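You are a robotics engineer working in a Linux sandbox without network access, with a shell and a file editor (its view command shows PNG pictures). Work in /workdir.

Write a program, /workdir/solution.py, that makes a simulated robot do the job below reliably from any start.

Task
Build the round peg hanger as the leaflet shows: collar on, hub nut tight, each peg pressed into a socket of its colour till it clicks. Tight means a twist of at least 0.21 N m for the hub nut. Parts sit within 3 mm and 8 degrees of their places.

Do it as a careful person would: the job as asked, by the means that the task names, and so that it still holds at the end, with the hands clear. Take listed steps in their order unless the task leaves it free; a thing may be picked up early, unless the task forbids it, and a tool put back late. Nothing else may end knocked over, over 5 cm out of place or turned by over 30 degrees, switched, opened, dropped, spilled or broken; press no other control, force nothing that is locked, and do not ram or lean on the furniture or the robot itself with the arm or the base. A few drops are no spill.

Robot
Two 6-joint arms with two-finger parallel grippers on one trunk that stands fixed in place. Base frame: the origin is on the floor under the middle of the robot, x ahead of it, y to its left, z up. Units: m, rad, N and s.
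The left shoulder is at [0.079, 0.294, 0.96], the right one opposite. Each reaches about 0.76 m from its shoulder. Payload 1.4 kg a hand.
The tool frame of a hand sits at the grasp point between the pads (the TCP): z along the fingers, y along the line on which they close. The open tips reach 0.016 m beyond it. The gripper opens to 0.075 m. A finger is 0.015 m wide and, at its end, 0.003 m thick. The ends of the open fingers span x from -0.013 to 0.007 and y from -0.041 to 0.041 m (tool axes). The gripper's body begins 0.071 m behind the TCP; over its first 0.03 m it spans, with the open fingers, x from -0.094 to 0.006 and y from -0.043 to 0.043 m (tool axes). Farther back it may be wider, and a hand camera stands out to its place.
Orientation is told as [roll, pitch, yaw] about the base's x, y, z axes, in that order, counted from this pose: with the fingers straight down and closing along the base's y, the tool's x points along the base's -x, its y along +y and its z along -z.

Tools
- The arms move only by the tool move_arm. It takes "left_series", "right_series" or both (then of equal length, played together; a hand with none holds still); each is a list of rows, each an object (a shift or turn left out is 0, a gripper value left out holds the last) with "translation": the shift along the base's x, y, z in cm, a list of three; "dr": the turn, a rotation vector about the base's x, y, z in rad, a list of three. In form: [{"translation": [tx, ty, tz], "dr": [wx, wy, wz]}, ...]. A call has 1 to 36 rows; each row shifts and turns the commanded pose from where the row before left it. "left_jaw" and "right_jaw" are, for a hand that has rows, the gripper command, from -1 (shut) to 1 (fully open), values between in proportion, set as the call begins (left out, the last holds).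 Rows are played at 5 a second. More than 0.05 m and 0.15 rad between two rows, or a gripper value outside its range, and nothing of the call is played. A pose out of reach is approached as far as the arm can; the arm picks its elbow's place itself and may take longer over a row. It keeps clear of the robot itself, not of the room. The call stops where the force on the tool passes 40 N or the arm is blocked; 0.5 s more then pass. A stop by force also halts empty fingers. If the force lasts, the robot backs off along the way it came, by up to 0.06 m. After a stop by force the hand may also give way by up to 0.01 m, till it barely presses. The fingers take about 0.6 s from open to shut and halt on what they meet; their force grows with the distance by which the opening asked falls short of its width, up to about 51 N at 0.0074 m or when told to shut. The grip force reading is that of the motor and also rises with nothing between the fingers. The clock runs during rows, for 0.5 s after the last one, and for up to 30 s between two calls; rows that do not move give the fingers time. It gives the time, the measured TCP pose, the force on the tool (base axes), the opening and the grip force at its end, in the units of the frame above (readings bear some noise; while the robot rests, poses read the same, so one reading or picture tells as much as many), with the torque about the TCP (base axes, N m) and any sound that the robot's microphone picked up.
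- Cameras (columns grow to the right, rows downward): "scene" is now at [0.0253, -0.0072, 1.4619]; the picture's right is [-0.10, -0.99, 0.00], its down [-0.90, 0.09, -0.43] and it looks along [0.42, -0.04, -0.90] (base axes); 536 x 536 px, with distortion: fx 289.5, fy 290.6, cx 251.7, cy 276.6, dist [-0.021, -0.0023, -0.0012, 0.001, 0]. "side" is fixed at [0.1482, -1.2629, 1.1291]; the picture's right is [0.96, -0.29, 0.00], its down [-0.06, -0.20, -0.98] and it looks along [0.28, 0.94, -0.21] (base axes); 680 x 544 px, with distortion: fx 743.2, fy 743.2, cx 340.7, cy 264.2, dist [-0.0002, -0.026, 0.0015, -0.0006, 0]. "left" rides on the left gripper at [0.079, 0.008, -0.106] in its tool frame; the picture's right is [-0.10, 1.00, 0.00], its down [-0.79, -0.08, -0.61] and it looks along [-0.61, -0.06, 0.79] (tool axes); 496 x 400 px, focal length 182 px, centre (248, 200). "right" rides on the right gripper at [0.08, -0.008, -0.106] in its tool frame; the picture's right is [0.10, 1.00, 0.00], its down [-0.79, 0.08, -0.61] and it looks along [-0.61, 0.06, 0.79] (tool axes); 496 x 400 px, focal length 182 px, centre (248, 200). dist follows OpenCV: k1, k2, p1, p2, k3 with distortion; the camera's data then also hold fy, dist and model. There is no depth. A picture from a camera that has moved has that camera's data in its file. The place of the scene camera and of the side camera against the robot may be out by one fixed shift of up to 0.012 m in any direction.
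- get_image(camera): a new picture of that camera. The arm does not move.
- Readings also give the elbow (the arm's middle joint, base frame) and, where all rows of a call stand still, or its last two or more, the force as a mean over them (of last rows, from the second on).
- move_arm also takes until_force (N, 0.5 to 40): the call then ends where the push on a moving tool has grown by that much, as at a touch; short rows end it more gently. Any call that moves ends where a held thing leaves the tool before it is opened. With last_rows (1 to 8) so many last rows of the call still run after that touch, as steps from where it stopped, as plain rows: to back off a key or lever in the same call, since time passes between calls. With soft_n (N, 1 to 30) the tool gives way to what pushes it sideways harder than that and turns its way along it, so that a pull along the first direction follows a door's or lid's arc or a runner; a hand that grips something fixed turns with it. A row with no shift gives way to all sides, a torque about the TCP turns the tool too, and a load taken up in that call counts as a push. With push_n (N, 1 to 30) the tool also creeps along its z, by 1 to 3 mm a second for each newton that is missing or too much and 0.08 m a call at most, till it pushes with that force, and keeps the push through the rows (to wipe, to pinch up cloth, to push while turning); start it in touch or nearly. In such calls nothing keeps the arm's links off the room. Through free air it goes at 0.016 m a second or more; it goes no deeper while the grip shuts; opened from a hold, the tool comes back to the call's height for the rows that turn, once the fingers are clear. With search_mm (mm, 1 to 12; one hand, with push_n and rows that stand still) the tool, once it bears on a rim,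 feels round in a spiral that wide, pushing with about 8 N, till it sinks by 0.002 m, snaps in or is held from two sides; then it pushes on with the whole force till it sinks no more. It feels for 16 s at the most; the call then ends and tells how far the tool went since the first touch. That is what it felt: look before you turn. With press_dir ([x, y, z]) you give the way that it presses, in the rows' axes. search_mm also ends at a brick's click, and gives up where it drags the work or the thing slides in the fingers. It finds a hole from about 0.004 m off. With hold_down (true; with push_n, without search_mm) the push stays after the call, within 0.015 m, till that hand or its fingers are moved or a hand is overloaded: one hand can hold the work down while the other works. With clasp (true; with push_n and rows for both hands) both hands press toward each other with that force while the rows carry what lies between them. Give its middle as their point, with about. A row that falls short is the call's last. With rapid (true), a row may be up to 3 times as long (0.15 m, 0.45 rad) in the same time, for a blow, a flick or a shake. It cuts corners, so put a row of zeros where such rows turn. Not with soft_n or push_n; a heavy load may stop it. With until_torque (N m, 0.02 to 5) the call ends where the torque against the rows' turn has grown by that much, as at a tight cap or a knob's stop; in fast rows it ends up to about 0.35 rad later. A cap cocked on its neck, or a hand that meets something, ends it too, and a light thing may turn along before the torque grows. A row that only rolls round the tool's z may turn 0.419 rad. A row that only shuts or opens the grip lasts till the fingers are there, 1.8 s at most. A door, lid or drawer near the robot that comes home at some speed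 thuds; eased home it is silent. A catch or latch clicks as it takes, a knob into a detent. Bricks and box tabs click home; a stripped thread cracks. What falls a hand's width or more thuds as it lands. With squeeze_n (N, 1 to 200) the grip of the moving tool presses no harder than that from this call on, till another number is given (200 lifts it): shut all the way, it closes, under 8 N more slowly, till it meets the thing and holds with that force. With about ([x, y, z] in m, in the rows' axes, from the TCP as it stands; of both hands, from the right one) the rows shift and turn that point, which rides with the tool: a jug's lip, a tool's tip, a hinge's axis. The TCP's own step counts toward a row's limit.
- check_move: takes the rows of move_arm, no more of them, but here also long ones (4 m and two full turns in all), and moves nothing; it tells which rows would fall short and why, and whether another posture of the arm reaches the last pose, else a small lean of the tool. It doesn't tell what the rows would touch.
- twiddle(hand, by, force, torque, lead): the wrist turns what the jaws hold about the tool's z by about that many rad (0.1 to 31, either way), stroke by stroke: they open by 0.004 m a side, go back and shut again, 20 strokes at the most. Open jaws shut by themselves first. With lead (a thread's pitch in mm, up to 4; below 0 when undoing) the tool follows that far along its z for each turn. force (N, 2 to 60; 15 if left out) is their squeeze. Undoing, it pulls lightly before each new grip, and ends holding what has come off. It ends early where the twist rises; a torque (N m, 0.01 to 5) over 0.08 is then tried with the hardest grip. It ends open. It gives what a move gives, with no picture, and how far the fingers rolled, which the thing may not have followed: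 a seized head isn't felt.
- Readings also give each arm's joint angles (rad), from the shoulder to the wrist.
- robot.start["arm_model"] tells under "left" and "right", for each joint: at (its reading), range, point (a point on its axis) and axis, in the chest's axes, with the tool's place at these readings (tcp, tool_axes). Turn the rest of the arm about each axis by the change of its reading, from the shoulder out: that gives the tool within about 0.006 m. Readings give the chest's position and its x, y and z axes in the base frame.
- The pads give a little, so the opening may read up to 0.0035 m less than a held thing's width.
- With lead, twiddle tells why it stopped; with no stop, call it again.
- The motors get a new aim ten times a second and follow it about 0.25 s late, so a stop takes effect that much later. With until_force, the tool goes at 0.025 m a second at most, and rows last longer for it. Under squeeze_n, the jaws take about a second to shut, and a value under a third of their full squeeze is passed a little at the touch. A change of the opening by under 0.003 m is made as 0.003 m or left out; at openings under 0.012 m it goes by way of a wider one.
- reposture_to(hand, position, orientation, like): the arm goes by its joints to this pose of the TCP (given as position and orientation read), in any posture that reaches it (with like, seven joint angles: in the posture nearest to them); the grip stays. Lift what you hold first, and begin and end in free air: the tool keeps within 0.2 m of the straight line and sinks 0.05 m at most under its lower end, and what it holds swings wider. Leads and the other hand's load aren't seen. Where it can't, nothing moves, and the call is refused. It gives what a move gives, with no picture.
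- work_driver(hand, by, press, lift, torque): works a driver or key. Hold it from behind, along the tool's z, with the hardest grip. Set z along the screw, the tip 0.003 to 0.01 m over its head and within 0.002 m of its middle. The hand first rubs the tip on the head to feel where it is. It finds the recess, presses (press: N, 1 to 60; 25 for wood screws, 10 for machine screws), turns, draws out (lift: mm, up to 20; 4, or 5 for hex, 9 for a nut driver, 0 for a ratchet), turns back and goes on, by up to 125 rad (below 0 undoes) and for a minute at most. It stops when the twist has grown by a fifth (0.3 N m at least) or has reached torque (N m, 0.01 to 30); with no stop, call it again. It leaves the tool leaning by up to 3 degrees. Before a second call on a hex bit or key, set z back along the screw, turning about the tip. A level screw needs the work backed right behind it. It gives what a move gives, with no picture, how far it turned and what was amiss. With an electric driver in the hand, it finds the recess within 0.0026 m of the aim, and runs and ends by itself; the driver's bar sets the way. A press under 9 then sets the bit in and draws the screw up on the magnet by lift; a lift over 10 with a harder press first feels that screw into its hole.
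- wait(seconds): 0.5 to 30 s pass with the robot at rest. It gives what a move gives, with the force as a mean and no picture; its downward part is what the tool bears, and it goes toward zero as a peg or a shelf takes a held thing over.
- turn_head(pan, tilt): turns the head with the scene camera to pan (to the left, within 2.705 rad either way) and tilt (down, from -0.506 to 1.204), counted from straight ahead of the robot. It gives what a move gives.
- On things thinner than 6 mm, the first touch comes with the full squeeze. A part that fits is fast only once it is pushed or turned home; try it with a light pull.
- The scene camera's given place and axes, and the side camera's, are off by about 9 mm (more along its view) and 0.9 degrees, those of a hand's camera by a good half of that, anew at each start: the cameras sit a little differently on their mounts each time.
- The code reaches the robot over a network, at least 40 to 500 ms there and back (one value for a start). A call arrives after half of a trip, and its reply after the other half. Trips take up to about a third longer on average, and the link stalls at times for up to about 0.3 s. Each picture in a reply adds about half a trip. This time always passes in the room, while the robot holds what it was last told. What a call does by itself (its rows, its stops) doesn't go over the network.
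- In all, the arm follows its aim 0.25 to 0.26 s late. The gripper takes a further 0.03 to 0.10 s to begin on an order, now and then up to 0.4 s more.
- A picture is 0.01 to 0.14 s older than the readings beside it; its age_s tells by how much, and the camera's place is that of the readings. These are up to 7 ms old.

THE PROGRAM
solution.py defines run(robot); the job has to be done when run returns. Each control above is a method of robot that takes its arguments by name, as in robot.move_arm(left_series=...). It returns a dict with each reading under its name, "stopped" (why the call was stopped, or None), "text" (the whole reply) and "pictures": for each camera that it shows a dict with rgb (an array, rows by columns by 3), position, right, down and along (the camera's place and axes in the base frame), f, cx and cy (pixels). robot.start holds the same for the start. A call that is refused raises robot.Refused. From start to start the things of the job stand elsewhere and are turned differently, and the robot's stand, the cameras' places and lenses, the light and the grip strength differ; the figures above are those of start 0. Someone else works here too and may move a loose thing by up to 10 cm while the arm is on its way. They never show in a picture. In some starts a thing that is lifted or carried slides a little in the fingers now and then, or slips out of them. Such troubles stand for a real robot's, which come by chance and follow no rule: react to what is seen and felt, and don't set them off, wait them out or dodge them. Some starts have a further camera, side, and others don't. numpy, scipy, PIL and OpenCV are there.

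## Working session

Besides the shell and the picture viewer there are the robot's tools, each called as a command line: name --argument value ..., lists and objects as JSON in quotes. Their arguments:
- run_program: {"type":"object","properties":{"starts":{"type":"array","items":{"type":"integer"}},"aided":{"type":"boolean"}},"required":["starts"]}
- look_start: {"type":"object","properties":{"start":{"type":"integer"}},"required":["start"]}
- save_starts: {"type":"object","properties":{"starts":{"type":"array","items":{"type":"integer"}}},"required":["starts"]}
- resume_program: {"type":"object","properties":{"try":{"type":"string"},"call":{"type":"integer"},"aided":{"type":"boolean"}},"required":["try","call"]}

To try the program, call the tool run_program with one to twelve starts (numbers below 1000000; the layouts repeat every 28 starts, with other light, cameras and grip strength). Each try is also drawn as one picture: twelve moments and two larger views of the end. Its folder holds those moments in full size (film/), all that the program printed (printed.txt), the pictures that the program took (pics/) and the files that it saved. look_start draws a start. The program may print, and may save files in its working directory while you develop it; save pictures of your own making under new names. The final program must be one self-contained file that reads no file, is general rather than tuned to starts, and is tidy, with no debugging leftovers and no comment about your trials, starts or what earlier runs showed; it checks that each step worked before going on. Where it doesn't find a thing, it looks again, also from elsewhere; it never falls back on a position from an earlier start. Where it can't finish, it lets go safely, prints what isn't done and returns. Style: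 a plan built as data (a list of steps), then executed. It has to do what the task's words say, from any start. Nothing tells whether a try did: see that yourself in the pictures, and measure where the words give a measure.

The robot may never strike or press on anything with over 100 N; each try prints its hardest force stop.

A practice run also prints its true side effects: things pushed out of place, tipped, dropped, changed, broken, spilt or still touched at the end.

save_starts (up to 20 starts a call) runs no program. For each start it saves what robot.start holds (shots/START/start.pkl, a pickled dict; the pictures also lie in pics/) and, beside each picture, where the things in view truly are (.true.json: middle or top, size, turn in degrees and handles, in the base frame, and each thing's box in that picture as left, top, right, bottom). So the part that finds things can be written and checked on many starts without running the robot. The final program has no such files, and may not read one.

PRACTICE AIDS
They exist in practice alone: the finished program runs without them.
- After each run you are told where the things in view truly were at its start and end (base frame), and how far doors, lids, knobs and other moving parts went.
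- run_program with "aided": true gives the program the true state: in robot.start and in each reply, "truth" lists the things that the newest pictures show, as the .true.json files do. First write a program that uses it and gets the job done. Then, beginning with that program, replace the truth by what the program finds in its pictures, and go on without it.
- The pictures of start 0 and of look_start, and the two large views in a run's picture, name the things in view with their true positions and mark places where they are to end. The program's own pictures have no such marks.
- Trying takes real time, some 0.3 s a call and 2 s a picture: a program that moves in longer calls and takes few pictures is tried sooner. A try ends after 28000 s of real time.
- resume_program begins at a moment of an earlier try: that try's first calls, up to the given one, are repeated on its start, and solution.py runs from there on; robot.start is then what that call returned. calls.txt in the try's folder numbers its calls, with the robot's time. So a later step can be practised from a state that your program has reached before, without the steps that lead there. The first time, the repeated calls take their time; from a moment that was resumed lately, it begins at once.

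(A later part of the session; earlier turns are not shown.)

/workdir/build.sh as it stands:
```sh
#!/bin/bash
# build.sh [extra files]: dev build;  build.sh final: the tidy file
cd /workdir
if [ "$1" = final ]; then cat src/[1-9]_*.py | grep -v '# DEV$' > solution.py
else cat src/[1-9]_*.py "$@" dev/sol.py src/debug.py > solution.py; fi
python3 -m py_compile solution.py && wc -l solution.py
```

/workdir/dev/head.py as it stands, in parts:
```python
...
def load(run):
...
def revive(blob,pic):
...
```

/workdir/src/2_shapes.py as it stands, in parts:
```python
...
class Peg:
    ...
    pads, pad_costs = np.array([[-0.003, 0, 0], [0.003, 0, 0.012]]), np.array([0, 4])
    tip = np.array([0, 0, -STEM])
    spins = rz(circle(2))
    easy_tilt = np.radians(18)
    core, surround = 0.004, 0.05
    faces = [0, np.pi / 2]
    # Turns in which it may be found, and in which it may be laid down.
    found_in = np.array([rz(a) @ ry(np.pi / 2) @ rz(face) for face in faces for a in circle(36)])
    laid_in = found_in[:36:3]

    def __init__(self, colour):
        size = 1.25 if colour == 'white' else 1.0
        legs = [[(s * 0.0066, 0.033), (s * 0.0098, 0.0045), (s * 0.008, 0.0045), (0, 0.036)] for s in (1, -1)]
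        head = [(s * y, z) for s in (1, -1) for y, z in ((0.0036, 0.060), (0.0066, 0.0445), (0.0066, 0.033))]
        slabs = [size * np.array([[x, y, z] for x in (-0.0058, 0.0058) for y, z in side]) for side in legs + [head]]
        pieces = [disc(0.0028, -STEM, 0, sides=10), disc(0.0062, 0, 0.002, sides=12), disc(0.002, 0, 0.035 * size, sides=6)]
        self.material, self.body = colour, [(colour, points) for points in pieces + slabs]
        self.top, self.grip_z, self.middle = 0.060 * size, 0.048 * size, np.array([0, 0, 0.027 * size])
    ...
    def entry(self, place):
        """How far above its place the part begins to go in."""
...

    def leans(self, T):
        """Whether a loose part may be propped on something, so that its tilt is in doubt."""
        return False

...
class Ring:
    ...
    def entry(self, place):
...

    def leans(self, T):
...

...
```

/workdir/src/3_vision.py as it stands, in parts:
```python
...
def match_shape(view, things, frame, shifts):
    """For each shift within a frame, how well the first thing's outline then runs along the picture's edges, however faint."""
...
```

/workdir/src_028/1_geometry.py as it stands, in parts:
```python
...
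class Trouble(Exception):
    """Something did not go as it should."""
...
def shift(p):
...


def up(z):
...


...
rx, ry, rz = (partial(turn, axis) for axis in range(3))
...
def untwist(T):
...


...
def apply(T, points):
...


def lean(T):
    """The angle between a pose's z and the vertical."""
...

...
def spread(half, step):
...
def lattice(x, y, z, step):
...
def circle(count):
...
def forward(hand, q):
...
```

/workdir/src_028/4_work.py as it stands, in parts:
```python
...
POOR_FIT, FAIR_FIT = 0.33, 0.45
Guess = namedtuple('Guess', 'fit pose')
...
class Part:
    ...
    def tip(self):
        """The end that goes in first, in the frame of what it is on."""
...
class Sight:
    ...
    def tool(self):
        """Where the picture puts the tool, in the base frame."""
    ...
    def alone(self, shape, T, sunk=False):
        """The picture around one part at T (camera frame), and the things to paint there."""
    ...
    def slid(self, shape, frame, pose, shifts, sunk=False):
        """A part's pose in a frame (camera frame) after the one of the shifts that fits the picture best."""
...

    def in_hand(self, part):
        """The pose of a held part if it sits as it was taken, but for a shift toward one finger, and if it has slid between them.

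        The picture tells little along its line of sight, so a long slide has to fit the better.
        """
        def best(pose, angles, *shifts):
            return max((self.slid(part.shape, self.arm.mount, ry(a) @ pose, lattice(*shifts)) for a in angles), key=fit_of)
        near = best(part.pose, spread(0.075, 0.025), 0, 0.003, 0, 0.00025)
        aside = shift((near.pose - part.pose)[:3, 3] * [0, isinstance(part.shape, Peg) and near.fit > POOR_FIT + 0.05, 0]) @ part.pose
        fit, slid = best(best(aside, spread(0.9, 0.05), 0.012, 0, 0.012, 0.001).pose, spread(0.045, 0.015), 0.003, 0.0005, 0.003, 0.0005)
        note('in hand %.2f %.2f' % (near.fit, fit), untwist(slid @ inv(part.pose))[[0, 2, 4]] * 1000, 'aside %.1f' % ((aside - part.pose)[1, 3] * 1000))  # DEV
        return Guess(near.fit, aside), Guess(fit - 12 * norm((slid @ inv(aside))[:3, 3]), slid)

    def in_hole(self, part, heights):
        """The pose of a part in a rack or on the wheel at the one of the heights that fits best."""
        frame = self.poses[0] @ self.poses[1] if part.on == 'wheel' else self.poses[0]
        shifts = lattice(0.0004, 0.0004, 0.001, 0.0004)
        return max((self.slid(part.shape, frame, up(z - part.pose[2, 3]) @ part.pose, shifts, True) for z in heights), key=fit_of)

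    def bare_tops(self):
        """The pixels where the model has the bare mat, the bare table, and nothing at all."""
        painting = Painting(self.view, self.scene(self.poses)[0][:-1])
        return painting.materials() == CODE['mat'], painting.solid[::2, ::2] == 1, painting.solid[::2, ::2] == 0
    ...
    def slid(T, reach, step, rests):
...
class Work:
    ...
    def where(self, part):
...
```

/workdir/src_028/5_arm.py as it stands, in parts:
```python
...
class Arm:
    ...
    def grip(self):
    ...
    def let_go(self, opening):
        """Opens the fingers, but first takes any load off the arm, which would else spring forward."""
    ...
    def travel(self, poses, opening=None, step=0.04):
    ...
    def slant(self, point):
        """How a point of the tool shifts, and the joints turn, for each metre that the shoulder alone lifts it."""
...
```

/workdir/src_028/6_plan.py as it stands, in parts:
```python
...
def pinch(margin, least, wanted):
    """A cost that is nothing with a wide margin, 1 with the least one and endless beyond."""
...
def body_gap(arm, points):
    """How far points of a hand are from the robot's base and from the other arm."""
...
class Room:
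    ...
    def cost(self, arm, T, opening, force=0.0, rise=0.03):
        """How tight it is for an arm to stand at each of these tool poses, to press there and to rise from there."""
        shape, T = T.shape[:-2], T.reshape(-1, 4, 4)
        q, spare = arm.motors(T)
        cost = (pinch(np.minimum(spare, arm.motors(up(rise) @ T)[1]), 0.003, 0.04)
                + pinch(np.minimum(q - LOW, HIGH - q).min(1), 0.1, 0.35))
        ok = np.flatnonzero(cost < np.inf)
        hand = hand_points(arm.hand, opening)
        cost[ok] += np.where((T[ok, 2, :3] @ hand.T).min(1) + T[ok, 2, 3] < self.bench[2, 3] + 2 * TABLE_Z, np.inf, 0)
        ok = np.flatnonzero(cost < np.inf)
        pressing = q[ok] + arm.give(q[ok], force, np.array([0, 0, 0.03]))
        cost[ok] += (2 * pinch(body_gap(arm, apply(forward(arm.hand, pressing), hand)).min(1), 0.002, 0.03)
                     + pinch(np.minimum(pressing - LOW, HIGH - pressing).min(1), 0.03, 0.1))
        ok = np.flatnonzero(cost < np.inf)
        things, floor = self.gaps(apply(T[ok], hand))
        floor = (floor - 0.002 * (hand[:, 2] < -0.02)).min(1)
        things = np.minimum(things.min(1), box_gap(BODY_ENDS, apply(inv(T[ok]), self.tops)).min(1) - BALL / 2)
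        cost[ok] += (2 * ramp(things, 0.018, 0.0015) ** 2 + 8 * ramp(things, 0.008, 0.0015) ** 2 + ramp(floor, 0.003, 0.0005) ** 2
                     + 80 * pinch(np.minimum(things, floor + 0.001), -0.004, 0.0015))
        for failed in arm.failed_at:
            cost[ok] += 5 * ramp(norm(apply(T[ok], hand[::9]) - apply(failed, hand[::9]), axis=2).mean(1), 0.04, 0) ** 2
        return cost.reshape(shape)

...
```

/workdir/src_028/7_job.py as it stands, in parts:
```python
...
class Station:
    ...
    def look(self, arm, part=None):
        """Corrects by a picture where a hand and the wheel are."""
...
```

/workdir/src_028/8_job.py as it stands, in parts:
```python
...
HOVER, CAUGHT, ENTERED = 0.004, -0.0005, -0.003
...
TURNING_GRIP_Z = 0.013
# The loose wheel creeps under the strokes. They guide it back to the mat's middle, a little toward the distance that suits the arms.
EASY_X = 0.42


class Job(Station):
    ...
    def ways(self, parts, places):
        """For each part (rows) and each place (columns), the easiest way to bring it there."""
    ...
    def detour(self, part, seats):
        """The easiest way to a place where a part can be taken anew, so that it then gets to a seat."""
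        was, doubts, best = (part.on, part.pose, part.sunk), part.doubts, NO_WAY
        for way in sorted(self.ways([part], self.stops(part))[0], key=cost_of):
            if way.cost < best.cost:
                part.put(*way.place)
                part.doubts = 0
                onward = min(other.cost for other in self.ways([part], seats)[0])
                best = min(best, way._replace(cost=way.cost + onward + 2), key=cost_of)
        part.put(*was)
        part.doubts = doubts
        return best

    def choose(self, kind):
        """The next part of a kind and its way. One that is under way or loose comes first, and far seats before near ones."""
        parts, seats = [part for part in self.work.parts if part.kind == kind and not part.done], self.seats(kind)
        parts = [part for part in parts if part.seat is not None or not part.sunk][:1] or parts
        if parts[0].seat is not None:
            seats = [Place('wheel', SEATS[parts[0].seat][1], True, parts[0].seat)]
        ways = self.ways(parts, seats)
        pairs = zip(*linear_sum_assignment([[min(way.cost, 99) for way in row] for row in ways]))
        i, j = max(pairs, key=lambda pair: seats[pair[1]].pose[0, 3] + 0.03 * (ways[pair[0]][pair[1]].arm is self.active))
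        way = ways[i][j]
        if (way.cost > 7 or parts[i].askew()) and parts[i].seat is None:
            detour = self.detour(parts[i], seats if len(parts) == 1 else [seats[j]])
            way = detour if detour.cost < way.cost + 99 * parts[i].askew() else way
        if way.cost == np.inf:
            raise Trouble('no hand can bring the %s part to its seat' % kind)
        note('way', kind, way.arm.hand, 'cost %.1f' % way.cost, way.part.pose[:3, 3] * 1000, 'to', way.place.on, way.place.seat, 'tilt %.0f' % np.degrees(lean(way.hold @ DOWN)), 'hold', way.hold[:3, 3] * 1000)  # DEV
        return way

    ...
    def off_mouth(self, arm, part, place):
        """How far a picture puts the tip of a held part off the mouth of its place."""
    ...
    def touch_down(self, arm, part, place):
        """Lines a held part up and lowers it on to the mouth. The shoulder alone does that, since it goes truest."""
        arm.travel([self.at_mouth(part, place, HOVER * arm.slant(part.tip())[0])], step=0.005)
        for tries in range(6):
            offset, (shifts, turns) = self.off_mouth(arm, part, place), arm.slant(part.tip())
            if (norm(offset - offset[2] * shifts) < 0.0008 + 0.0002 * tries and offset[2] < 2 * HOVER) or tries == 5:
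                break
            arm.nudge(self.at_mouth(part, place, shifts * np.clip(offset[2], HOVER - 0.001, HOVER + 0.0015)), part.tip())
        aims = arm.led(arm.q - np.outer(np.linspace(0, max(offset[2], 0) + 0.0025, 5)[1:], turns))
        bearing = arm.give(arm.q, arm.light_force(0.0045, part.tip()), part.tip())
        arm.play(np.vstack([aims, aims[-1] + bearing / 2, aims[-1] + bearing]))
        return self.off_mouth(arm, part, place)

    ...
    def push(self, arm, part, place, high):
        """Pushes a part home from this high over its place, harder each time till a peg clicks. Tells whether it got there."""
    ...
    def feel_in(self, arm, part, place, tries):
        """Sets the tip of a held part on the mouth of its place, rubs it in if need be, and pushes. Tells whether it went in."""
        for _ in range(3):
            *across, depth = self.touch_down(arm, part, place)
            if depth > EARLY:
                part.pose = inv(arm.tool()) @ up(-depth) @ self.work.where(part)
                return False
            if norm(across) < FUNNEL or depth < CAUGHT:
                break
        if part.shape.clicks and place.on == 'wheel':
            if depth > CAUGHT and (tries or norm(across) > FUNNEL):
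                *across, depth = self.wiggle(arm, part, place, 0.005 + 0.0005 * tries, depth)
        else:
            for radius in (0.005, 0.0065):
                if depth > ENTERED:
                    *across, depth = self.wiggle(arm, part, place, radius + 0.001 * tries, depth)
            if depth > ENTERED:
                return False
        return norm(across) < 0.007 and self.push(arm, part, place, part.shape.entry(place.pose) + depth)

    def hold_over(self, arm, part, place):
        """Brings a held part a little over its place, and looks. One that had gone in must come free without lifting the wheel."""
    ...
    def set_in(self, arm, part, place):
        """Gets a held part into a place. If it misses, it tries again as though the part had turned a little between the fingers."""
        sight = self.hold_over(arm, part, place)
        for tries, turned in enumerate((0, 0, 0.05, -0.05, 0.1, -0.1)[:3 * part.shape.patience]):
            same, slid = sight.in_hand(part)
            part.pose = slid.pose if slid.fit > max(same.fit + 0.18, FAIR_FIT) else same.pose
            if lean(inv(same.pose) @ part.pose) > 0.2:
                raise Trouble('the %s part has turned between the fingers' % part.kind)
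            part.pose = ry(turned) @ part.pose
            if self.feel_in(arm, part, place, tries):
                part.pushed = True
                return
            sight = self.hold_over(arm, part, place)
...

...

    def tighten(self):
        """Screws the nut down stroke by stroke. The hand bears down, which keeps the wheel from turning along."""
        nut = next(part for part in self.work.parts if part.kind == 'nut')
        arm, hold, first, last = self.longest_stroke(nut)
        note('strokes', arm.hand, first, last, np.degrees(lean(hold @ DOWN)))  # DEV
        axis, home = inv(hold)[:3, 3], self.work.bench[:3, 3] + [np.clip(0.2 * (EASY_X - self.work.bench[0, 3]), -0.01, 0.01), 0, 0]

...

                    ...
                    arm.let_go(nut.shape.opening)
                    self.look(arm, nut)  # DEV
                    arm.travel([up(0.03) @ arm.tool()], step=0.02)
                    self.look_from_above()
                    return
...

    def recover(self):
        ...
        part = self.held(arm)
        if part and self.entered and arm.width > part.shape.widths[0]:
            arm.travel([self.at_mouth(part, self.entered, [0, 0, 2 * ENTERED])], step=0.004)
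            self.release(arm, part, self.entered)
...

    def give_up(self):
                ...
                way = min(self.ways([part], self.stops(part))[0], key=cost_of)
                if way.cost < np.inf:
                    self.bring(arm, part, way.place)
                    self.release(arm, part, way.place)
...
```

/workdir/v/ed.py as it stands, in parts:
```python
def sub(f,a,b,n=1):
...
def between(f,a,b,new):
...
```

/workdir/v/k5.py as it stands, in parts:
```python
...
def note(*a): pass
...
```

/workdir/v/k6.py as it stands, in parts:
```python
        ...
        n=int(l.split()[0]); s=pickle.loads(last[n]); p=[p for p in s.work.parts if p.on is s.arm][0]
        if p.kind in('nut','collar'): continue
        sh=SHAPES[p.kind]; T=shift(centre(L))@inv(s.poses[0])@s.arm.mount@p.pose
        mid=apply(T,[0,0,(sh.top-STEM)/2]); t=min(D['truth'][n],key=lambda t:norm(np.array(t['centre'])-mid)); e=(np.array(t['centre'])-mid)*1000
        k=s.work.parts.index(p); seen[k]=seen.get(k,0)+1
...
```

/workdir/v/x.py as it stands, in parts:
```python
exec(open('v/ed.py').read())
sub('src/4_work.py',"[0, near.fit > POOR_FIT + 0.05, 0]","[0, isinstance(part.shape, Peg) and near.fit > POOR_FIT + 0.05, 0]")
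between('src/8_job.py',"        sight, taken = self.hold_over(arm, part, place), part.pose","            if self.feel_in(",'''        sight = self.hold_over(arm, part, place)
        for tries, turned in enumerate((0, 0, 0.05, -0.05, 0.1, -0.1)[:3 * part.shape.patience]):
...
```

View /workdir/v/a.png

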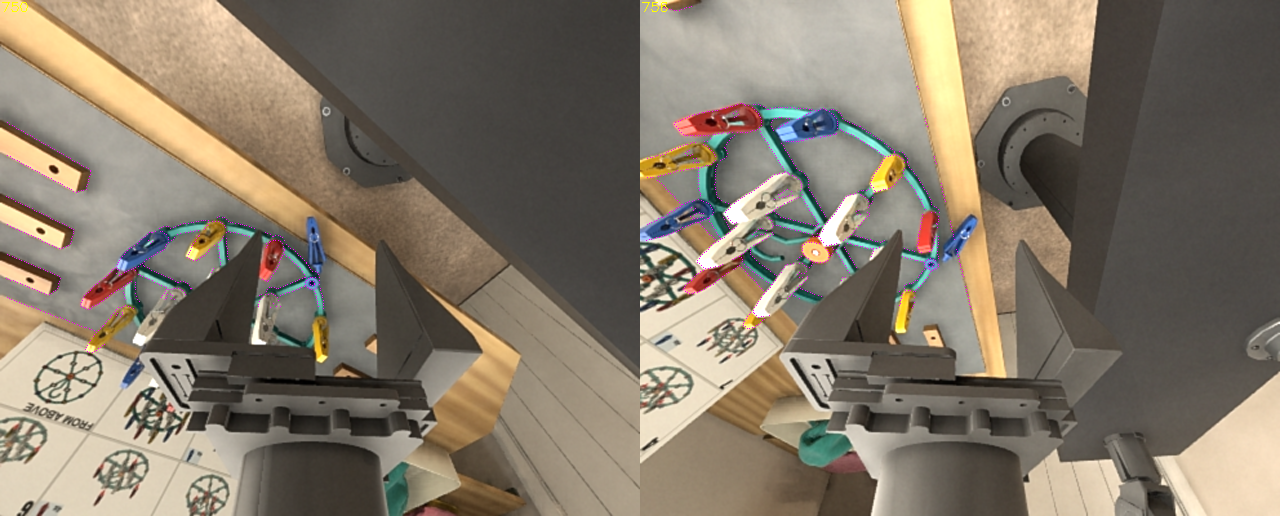

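```bash
cd /workdir && python3 - <<'EOF'
exec(open('v/ed.py').read())
# in_hand
between('src/4_work.py',"    def in_hand(self, part):","    def in_hole(",'''    def in_hand(self, part):
        """The pose of a held part: as it was taken but for a shift toward one finger, slid down, or slid and turned in any way.

        The more unusual a pose, the better it has to fit; above all along the line of sight, where the picture tells little.
        """
        def best(pose, angles, shifts):
            return max((self.slid(part.shape, self.arm.mount, ry(a) @ pose, shifts) for a in angles), key=fit_of)

        def shifted(shifts, handicap):
            fit, pose = best(part.pose, spread(0.075, 0.025), shifts)
            trusted = [1, isinstance(part.shape, Peg) and fit > POOR_FIT + 0.05, 1]
            return Guess(fit - handicap, shift((pose @ inv(part.pose))[:3, 3] * trusted) @ part.pose)
        aside, down = lattice(0, 0.003, 0, 0.00025), -self.tool()[2, :3] * [1, 0, 1]
        same = shifted(aside, 0)
        lower = shifted(np.vstack([aside + depth * down for depth in np.arange(0.003, 0.0145, 0.001)]), 0.055)
        near = max(same, lower, key=fit_of) if lower.fit > POOR_FIT + 0.05 else same
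        rough = best(near.pose, spread(0.9, 0.05), lattice(0.012, 0, 0.012, 0.001))
        fit, turned = best(rough.pose, spread(0.045, 0.015), lattice(0.003, 0.0005, 0.003, 0.0005))
        note('in hand %.2f %.2f' % (near.fit, fit), untwist(turned @ inv(part.pose))[[0, 2, 4]] * 1000, 'same %.2f lower %.2f' % (same.fit, lower.fit), (near.pose - part.pose)[:3, 3] * 1000)  # DEV
        return turned if fit - 12 * norm((turned @ inv(near.pose))[:3, 3]) > max(near.fit + 0.10, FAIR_FIT) else near.pose

''')
f='src/8_job.py'
sub(f,"""            same, slid = sight.in_hand(part)
            part.pose = slid.pose if slid.fit > max(same.fit + 0.18, FAIR_FIT) else same.pose
            if lean(inv(same.pose) @ part.pose) > 0.2:
""","""            before, part.pose = part.pose, sight.in_hand(part)
            if lean(inv(before) @ part.pose) > 0.25:
""")
sub(f,"""        for tries in range(6):
            offset, (shifts, turns) = self.off_mouth(arm, part, place), arm.slant(part.tip())
            if (norm""","""        high = np.inf
        for tries in range(6):
            offset, (shifts, turns) = self.off_mouth(arm, part, place), arm.slant(part.tip())
            if offset[2] > max(high - 0.001, 2 * HOVER):
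                return offset
            high = offset[2]
            if (norm""")
sub(f,"""        return norm(across) < 0.007 and self.push(arm, part, place, part.shape.entry(place.pose) + depth)
""","""        pushed = norm(across) < 0.007 and self.push(arm, part, place, part.shape.entry(place.pose) + depth)
        return pushed and ('snap' in arm.heard or not must_click)
""")
sub(f,"""        if part.shape.clicks and place.on == 'wheel':
            if depth > CAUGHT""","""        must_click = part.shape.clicks and place.on == 'wheel'
        if must_click:
            if depth > CAUGHT""")
sub(f,"""        if part and self.entered and arm.width > part.shape.widths[0]:
""","""        if part and self.entered and part.shape.clicks:
            with suppress(Trouble):
                self.hold_over(arm, part, self.entered)
        if part and self.entered and arm.width > part.shape.widths[0]:
""")
# the wheel is slid into easy reach
sub(f,"""                    self.look(arm, nut)  # DEV
""","""                    self.look(arm, nut)  # DEV
                    self.slide_wheel(arm, nut, home)
""")
sub(f,"np.clip(0.2 * (EASY_X - self.work.bench[0, 3]), -0.01, 0.01), 0, 0]","np.clip(0.2 * (EASY_X - self.work.bench[0, 3]), -MAT_RIM, MAT_RIM), 0, 0]")
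sub(f,"""# The loose wheel creeps under the strokes. They guide it back to the mat's middle, a little toward the distance that suits the arms.
EASY_X = 0.42
""","""# The wheel belongs on the mat's middle, but a little toward the distance that suits the arms, as far as the mat bears its sockets.
EASY_X, MAT_RIM = 0.42, 0.016
# A way that costs more than this would run into something.
HOPELESS = 40
""")
sub(f,"""    def tighten(self):
        \"\"\"Screws the nut down stroke by stroke. The hand bears down, which keeps the wheel from turning along.\"\"\"
""","""    def slide_wheel(self, arm, nut, home):
        \"\"\"Shifts the wheel to its home by the nut, around which the fingers stand open.\"\"\"
        for _ in range(3):
            self.look(arm)
            miss = (home - self.work.where(nut)[:3, 3]) * [1, 1, 0]
            note('slide', miss * 1000)  # DEV
            if norm(miss) < 0.004:
                return
            arm.grip()
            start = arm.tool()
            arm.travel([up(0.002) @ start, shift(miss) @ up(0.002) @ start, shift(miss) @ start], step=0.004)
            self.work.wheel = shift((arm.tool() - start)[:3, 3] * [1, 1, 0] @ self.work.bench[:3, :3]) @ self.work.wheel
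            arm.let_go(nut.shape.opening)

    def tighten(self):
        \"\"\"Screws the nut down stroke by stroke. The hand bears down, which keeps the wheel from turning along, and steers against its creep.\"\"\"
""")
sub(f,"        if way.cost == np.inf:\n            raise Trouble('no hand can bring","        if way.cost > HOPELESS:\n            raise Trouble('no hand can bring")
sub(f,"""                onward = min(other.cost for other in self.ways([part], seats)[0])
""","""                onward = HOPELESS / 2 if part.shape.leans(part.pose) and not part.sunk else min(map(cost_of, self.ways([part], seats)[0]))
""")
sub(f,"""        if way.cost < np.inf:
                    self.bring""","""        if way.cost < np.inf:
                    self.bring""") if 0 else 0
sub('src/2_shapes.py',"    laid_in = found_in[:36:3]\n","    laid_in = np.vstack([found_in[:36:3], rz(circle(6))])\n")
sub('src/2_shapes.py','''        """Whether a loose part may be propped on something, so that its tilt is in doubt."""
        return False''','''        """Whether a loose part may be propped on something or topple, so that its tilt is in doubt."""
        return bool(T[2, 2] > 0.9)''')
sub('src/6_plan.py',"""        cost[ok] += (2 * pinch(body_gap(arm, apply(forward(arm.hand, pressing), hand)).min(1), 0.002, 0.03)
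                     + pinch(""","""        body = body_gap(arm, apply(forward(arm.hand, pressing), hand)).min(1)
        cost[ok] += (2 * pinch(body, 0.002, 0.03) + 8 * pinch(body, 0.002, 0.012)
                     + pinch(""")
EOF
grep -n "def slid" -A4 src/4_work.py | head; grep -n "def lattice" -A3 src/1_geometry.py
```

```text
129:    def slid(self, shape, frame, pose, shifts, sunk=False):
130-        """A part's pose in a frame (camera frame) after the one of the shifts that fits the picture best."""
131-        fits = match_shape(*self.alone(shape, frame @ pose, sunk), frame, shifts)
132-        return Guess(fits.max(), shift(shifts[fits.argmax()]) @ pose)
133-
--
236:    def slid(T, reach, step, rests):
237-        shifts = lattice(reach, reach, 0 if rests else reach, step)
238-        fits = np.mean([match_shape(*sight.alone(shape, sight.poses[0] @ T), sight.poses[0], shifts) for sight in sights], 0)
239-        return Guess(fits.max(), shift(shifts[fits.argmax()]) @ T)
84:def lattice(x, y, z, step):
85-    return grid(spread(x, step), spread(y, step), spread(z, step))
86-
87-
```

```bash
cd /workdir && python3 - <<'EOF'
exec(open('v/ed.py').read())
f='src/4_work.py'
sub(f,"def shifted(shifts, handicap):","def shifted(shifts):")
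sub(f,"Guess(fit - handicap, shift(","Guess(fit, shift(")
sub(f,"""        same = shifted(aside, 0)
        lower = shifted(np.vstack([aside + depth * down for depth in np.arange(0.003, 0.0145, 0.001)]), 0.055)
        near = max(same, lower, key=fit_of) if lower.fit > POOR_FIT + 0.05 else same
""","""        same, lower = shifted(aside), shifted(np.vstack([aside + depth * down for depth in np.arange(0.003, 0.0145, 0.001)]))
        near = lower if lower.fit > max(same.fit + 0.055, FAIR_FIT) else same
""")
EOF
sed -i "s/        if p.kind in('nut','collar'): continue//; s/mid=apply(T,\[0,0,(sh.top-STEM)\/2\])/mid=apply(T,[0,0,(sh.top-STEM)\/2 if isinstance(sh,Peg) else .008])/" v/k6.py && ./off.sh v/k6.py && cat > v/k9.py <<'EOF'
S=pickle.load(open('v/inhand.pkl','rb')); N=[]
def note(*a): N.append(' '.join(map(str,a)))
np.set_printoptions(precision=0,suppress=True)
for L,n,b,pic,e,tilt,k in S[int(sys.argv[1])::2]:
    s=revive(b,pic); p=[p for p in s.work.parts if p.on is s.arm][0]
    T=s.in_hand(p); d=untwist(T@inv(p.pose))*1000
    if abs(d[0])+abs(d[2])>1: print(L,n,k,p.kind,'err',e,'tilt',tilt,'->',d[[0,1,2,4]],N[-1][:60])
EOF
(./off.sh v/k9.py 0 > v/o1.txt & ./off.sh v/k9.py 1 > v/o2.txt; wait); sort v/o1.txt v/o2.txt
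```

```text
475 391
509 1140 18 white err [ 66.  34. -34.] tilt 0 -> [   2.    0.   -3. -150.] in hand 0.39 0.62 [   2.   -3. -150.] same 0.39 lower 0.39 [
509 1277 24 white err [ 64.  34. -32.] tilt 0 -> [ -7.  -0.   1. -20.] in hand 0.40 0.62 [ -7.   1. -20.] same 0.40 lower 0.36 [ 0.
509 1400 30 white err [ 64.  34. -34.] tilt 0 -> [ -3.  -0.  -2. -55.] in hand 0.43 0.61 [ -3.  -2. -55.] same 0.43 lower 0.35 [0. 
509 1502 36 white err [ 64.  34. -35.] tilt 0 -> [ -1.  -0.  -4. -65.] in hand 0.39 0.62 [ -1.  -4. -65.] same 0.39 lower 0.33 [-0.
509 764 6 white err [ 63.  34. -33.] tilt 0 -> [ -0.  -1.  -5. -80.] in hand 0.38 0.64 [ -0.  -5. -80.] same 0.38 lower 0.36 [-0.
509 974 12 white err [ 66.  35. -32.] tilt 0 -> [   5.    0.   -6. -165.] in hand 0.37 0.58 [   5.   -6. -165.] same 0.37 lower 0.38 [
511 437 1 red err [-0. -0.  1.] tilt 0 -> [-0. -0.  3.  0.] in hand 0.47 0.60 [ -8.  11. 215.] same 0.42 lower 0.47 [-0.
546 31 1 collar err [-0. -0.  0.] tilt 1 -> [-1.  0.  4.  0.] in hand 0.63 0.63 [-3.  5. 35.] same 0.57 lower 0.63 [-1.  0
553 567 1 yellow err [  1.  -2. -10.] tilt 3 -> [ 0. -2.  6.  0.] in hand 0.60 0.66 [-4. 13. 65.] same 0.46 lower 0.60 [ 0. -2
555 419 1 red err [  0.   0. -10.] tilt 3 -> [7. 1. 5. 0.] in hand 0.70 0.70 [  5.  12. 155.] same 0.56 lower 0.70 [7. 
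555 435 2 red err [-3. -1. -2.] tilt 12 -> [ 2. -0.  2. -0.] in hand 0.76 0.85 [ -1.   6. 205.] same 0.70 lower 0.76 [ 2.
609 89 1 nut err [0. 2. 0.] tilt 1 -> [-1.  0.  6. 15.] in hand 0.53 0.75 [-1.  6. 15.] same 0.53 lower 0.49 [0. 0. 
637 279 1 white err [-1.  3. -4.] tilt 2 -> [1. 2. 3. 0.] in hand 0.61 0.67 [  5.  -3. -35.] same 0.55 lower 0.61 [1. 
```

```bash
cd /workdir && python3 - <<'EOF'
exec(open('v/ed.py').read())
f='src/4_work.py'
sub(f,'''    def slid(self, shape, frame, pose, shifts, sunk=False):
        """A part's pose in a frame (camera frame) after the one of the shifts that fits the picture best."""
        fits = match_shape(*self.alone(shape, frame @ pose, sunk), frame, shifts)
''','''    def slid(self, shape, frame, pose, shifts, sunk=False, handicaps=0):
        """A part's pose in a frame (camera frame) after the one of the shifts that fits the picture best."""
        fits = match_shape(*self.alone(shape, frame @ pose, sunk), frame, shifts) - handicaps
''')
between(f,"    def in_hand(self, part):","    def in_hole(",'''    def in_hand(self, part):
        """The pose of a held part: as it was taken but for a shift toward one finger, slid down, or slid and turned in any way.

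        The more unusual a pose, the better it has to fit, for the picture tells little along its line of sight.
        """
        def best(pose, angles, shifts, handicaps):
            return max((self.slid(part.shape, self.arm.mount, ry(a) @ pose, shifts, handicaps=handicaps) for a in angles), key=fit_of)

        def turned(pose, angles, shifts):
            gaps = norm((shifts + (pose @ inv(part.pose))[:3, 3])[:, None, ::2] - slides[:, ::2], axis=2)
            return best(pose, angles, shifts, 0.08 + (15 * gaps + handicaps).min(1))
        is_peg = isinstance(part.shape, Peg)
        depths = np.r_[0, np.arange(0.004, 0.0145, 0.001)] if is_peg else np.zeros(1)
        slides, handicaps = np.outer(depths, -self.tool()[2, :3] * [1, 0, 1]), 0.055 * (depths > 0)
        aside = lattice(0, 0.003, 0, 0.00025)
        fit, near = best(part.pose, spread(0.075, 0.025), np.vstack(slides[:, None] + aside), np.repeat(handicaps, len(aside)))
        near = shift((near @ inv(part.pose))[:3, 3] * (is_peg and fit > POOR_FIT + 0.05)) @ part.pose
        rough = turned(near, spread(0.9, 0.05), lattice(0.012, 0, 0.012, 0.001))
        other = turned(rough.pose, spread(0.045, 0.015), lattice(0.003, 0.0005, 0.003, 0.0005))
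        note('in hand %.2f %.2f' % (fit, other.fit), untwist(other.pose @ inv(part.pose))[[0, 2, 4]] * 1000, 'near', (near - part.pose)[:3, 3] * 1000)  # DEV
        return other.pose if other.fit > max(fit, FAIR_FIT) else near

''')
EOF
time (./off.sh v/k9.py 0 > v/o1.txt & ./off.sh v/k9.py 1 > v/o2.txt; wait); sort v/o1.txt v/o2.txt
```

```text
509 1140 18 white err [ 66.  34. -34.] tilt 0 -> [  -1.    0.   -1. -115.] in hand 0.39 0.50 [  -1.   -1. -115.] near [0. 0. 0.]
509 1277 24 white err [ 64.  34. -32.] tilt 0 -> [  -0.   -0.   -1. -115.] in hand 0.40 0.50 [  -0.   -1. -115.] near [ 0. -0.  0.]
509 1502 36 white err [ 64.  34. -35.] tilt 0 -> [  -1.    0.   -0. -105.] in hand 0.39 0.48 [  -1.   -0. -105.] near [-0.  0.  0.]
509 764 6 white err [ 63.  34. -33.] tilt 0 -> [ -4.  -0.  -1. -35.] in hand 0.38 0.49 [ -4.  -1. -35.] near [-0. -0.  0.]
553 567 1 yellow err [  1.  -2. -10.] tilt 3 -> [ 0. -2.  6.  0.] in hand 0.54 0.51 [ -0.  -0. 185.] near [ 0. -2.  6.]
555 419 1 red err [  0.   0. -10.] tilt 3 -> [7. 1. 5. 0.] in hand 0.64 0.56 [  7.   4. 115.] near [7. 1. 5.]
555 75 1 nut err [-0. -1. -0.] tilt 1 -> [   1.    0.    0. -205.] in hand 0.73 0.73 [   1.    0. -205.] near [0. 0. 0.]
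581 569 1 yellow err [-0. -2.  0.] tilt 0 -> [ -1.  -0.   0. 265.] in hand 0.43 0.49 [ -1.   0. 265.] near [ 0. -0.  0.]
609 89 1 nut err [0. 2. 0.] tilt 1 -> [  0.   0.   1. 180.] in hand 0.53 0.65 [  0.   1. 180.] near [0. 0. 0.]
real	1m32.494s
user	3m1.472s
sys	0m0.836s
```

```bash
cd /workdir && python3 - <<'EOF'
exec(open('v/ed.py').read())
f='src/4_work.py'
between(f,"    def in_hand(self, part):","    def in_hole(",'''    def in_hand(self, part, missed):
        """The pose of a held part: as it was taken but for a shift toward one finger, slid down, or slid and turned in any way.

        The picture tells little along its line of sight, so an unusual pose has to fit the better; less so once the part has missed.
        """
        def best(pose, angles, shifts, handicaps):
            return max((self.slid(part.shape, self.arm.mount, ry(a) @ pose, shifts, handicaps=handicaps(a)) for a in angles), key=fit_of)

        def turned(pose, angles, shifts):
            x = untwist(pose @ inv(part.pose))
            moved = (15 * norm((x[:3] + shifts[:, None] - slides)[..., ::2], axis=2) + slid).min(1)
            return best(pose, angles, shifts, lambda a: (0.04 if missed else 0.15) + moved + 0.2 * abs(x[4] + a))
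        is_peg, aside = isinstance(part.shape, Peg), lattice(0, 0.003, 0, 0.00025)
        depths = np.r_[0, np.arange(0.004, 0.0145, 0.001)] if is_peg else np.zeros(1)
        slides, slid = np.outer(depths, -self.tool()[2, :3] * [1, 0, 1]), 0.055 * (depths > 0)
        fit, near = best(part.pose, spread(0.075, 0.025), np.vstack(slides[:, None] + aside), lambda a: np.repeat(slid, len(aside)))
        near = shift((near @ inv(part.pose))[:3, 3] * (is_peg and fit > POOR_FIT + 0.05)) @ part.pose
        rough = turned(near, spread(0.9, 0.05), lattice(0.012, 0, 0.012, 0.001))
        other = turned(rough.pose, spread(0.045, 0.015), lattice(0.003, 0.0005, 0.003, 0.0005))
        note('in hand %.2f %.2f' % (fit, other.fit), untwist(other.pose @ inv(part.pose))[[0, 2, 4]] * 1000, 'near', (near - part.pose)[:3, 3] * 1000)  # DEV
        return other.pose if other.fit > max(fit, FAIR_FIT + 0.1) else near

''')
sub('src/8_job.py',"sight.in_hand(part)","sight.in_hand(part, tries > 0 or part.doubts > 0)")
EOF
sed -i 's/T=s.in_hand(p);/T=s.in_hand(p,True);/' v/k9.py; time (./off.sh v/k9.py 0 > v/o1.txt & ./off.sh v/k9.py 1 > v/o2.txt; wait); sort v/o1.txt v/o2.txt
```

```text
507 669 1 blue err [0. 2. 0.] tilt 1 -> [-1. -0.  1. 15.] in hand 0.60 0.62 [-1.  1. 15.] near [ 0. -0. -0.]
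509 1467 34 white err [ 63.  34. -33.] tilt 0 -> [ -0.   0.  -1. -65.] in hand 0.55 0.56 [ -0.  -1. -65.] near [0. 0. 0.]
519 551 1 red err [ 3. -1. -2.] tilt 1 -> [-1. -0. -1.  0.] in hand 0.75 0.76 [-1. -1.  0.] near [ 0. -0.  0.]
519 566 2 red err [ 3. -0. -2.] tilt 1 -> [-1.  0. -1. 30.] in hand 0.73 0.74 [-1. -1. 30.] near [ 0. -0.  0.]
553 567 1 yellow err [  1.  -2. -10.] tilt 3 -> [ 0. -2.  6.  0.] in hand 0.54 0.52 [-1. 10. 30.] near [ 0. -2.  6.]
553 615 1 blue err [-0.  0. -0.] tilt 0 -> [  1.   0.   0. -35.] in hand 0.72 0.74 [  1.   0. -35.] near [ 0.  0. -0.]
555 419 1 red err [  0.   0. -10.] tilt 3 -> [7. 1. 5. 0.] in hand 0.64 0.55 [ 8.  7. 15.] near [7. 1. 5.]
555 435 2 red err [-3. -1. -2.] tilt 12 -> [  1.  -1.   1. 100.] in hand 0.70 0.75 [  1.   1. 100.] near [-0. -1.  0.]
555 632 8 red err [ 1. -8. -1.] tilt 18 -> [ 1.  0.  1. 45.] in hand 0.55 0.59 [ 1.  1. 45.] near [0. 0. 0.]
556 479 1 red err [0. 1. 0.] tilt 0 -> [-2.  1. -1. 15.] in hand 0.73 0.73 [-2. -1. 15.] near [0. 1. 0.]
609 89 1 nut err [0. 2. 0.] tilt 1 -> [ 1.  0.  2. 15.] in hand 0.53 0.67 [ 1.  2. 15.] near [0. 0. 0.]
637 279 1 white err [-1.  3. -4.] tilt 2 -> [ 1.  2.  1. 15.] in hand 0.55 0.57 [ 1.  1. 15.] near [-0.  2. -0.]
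real	1m34.261s
user	3m4.934s
sys	0m0.667s
```

```bash
cd /workdir && ./build.sh && python3 -m pyflakes solution.py 2>/dev/null | head; python3 -c "import ast;ast.parse(open('solution.py').read())" && cp -r src src_029
```

```text
1979 solution.py
```

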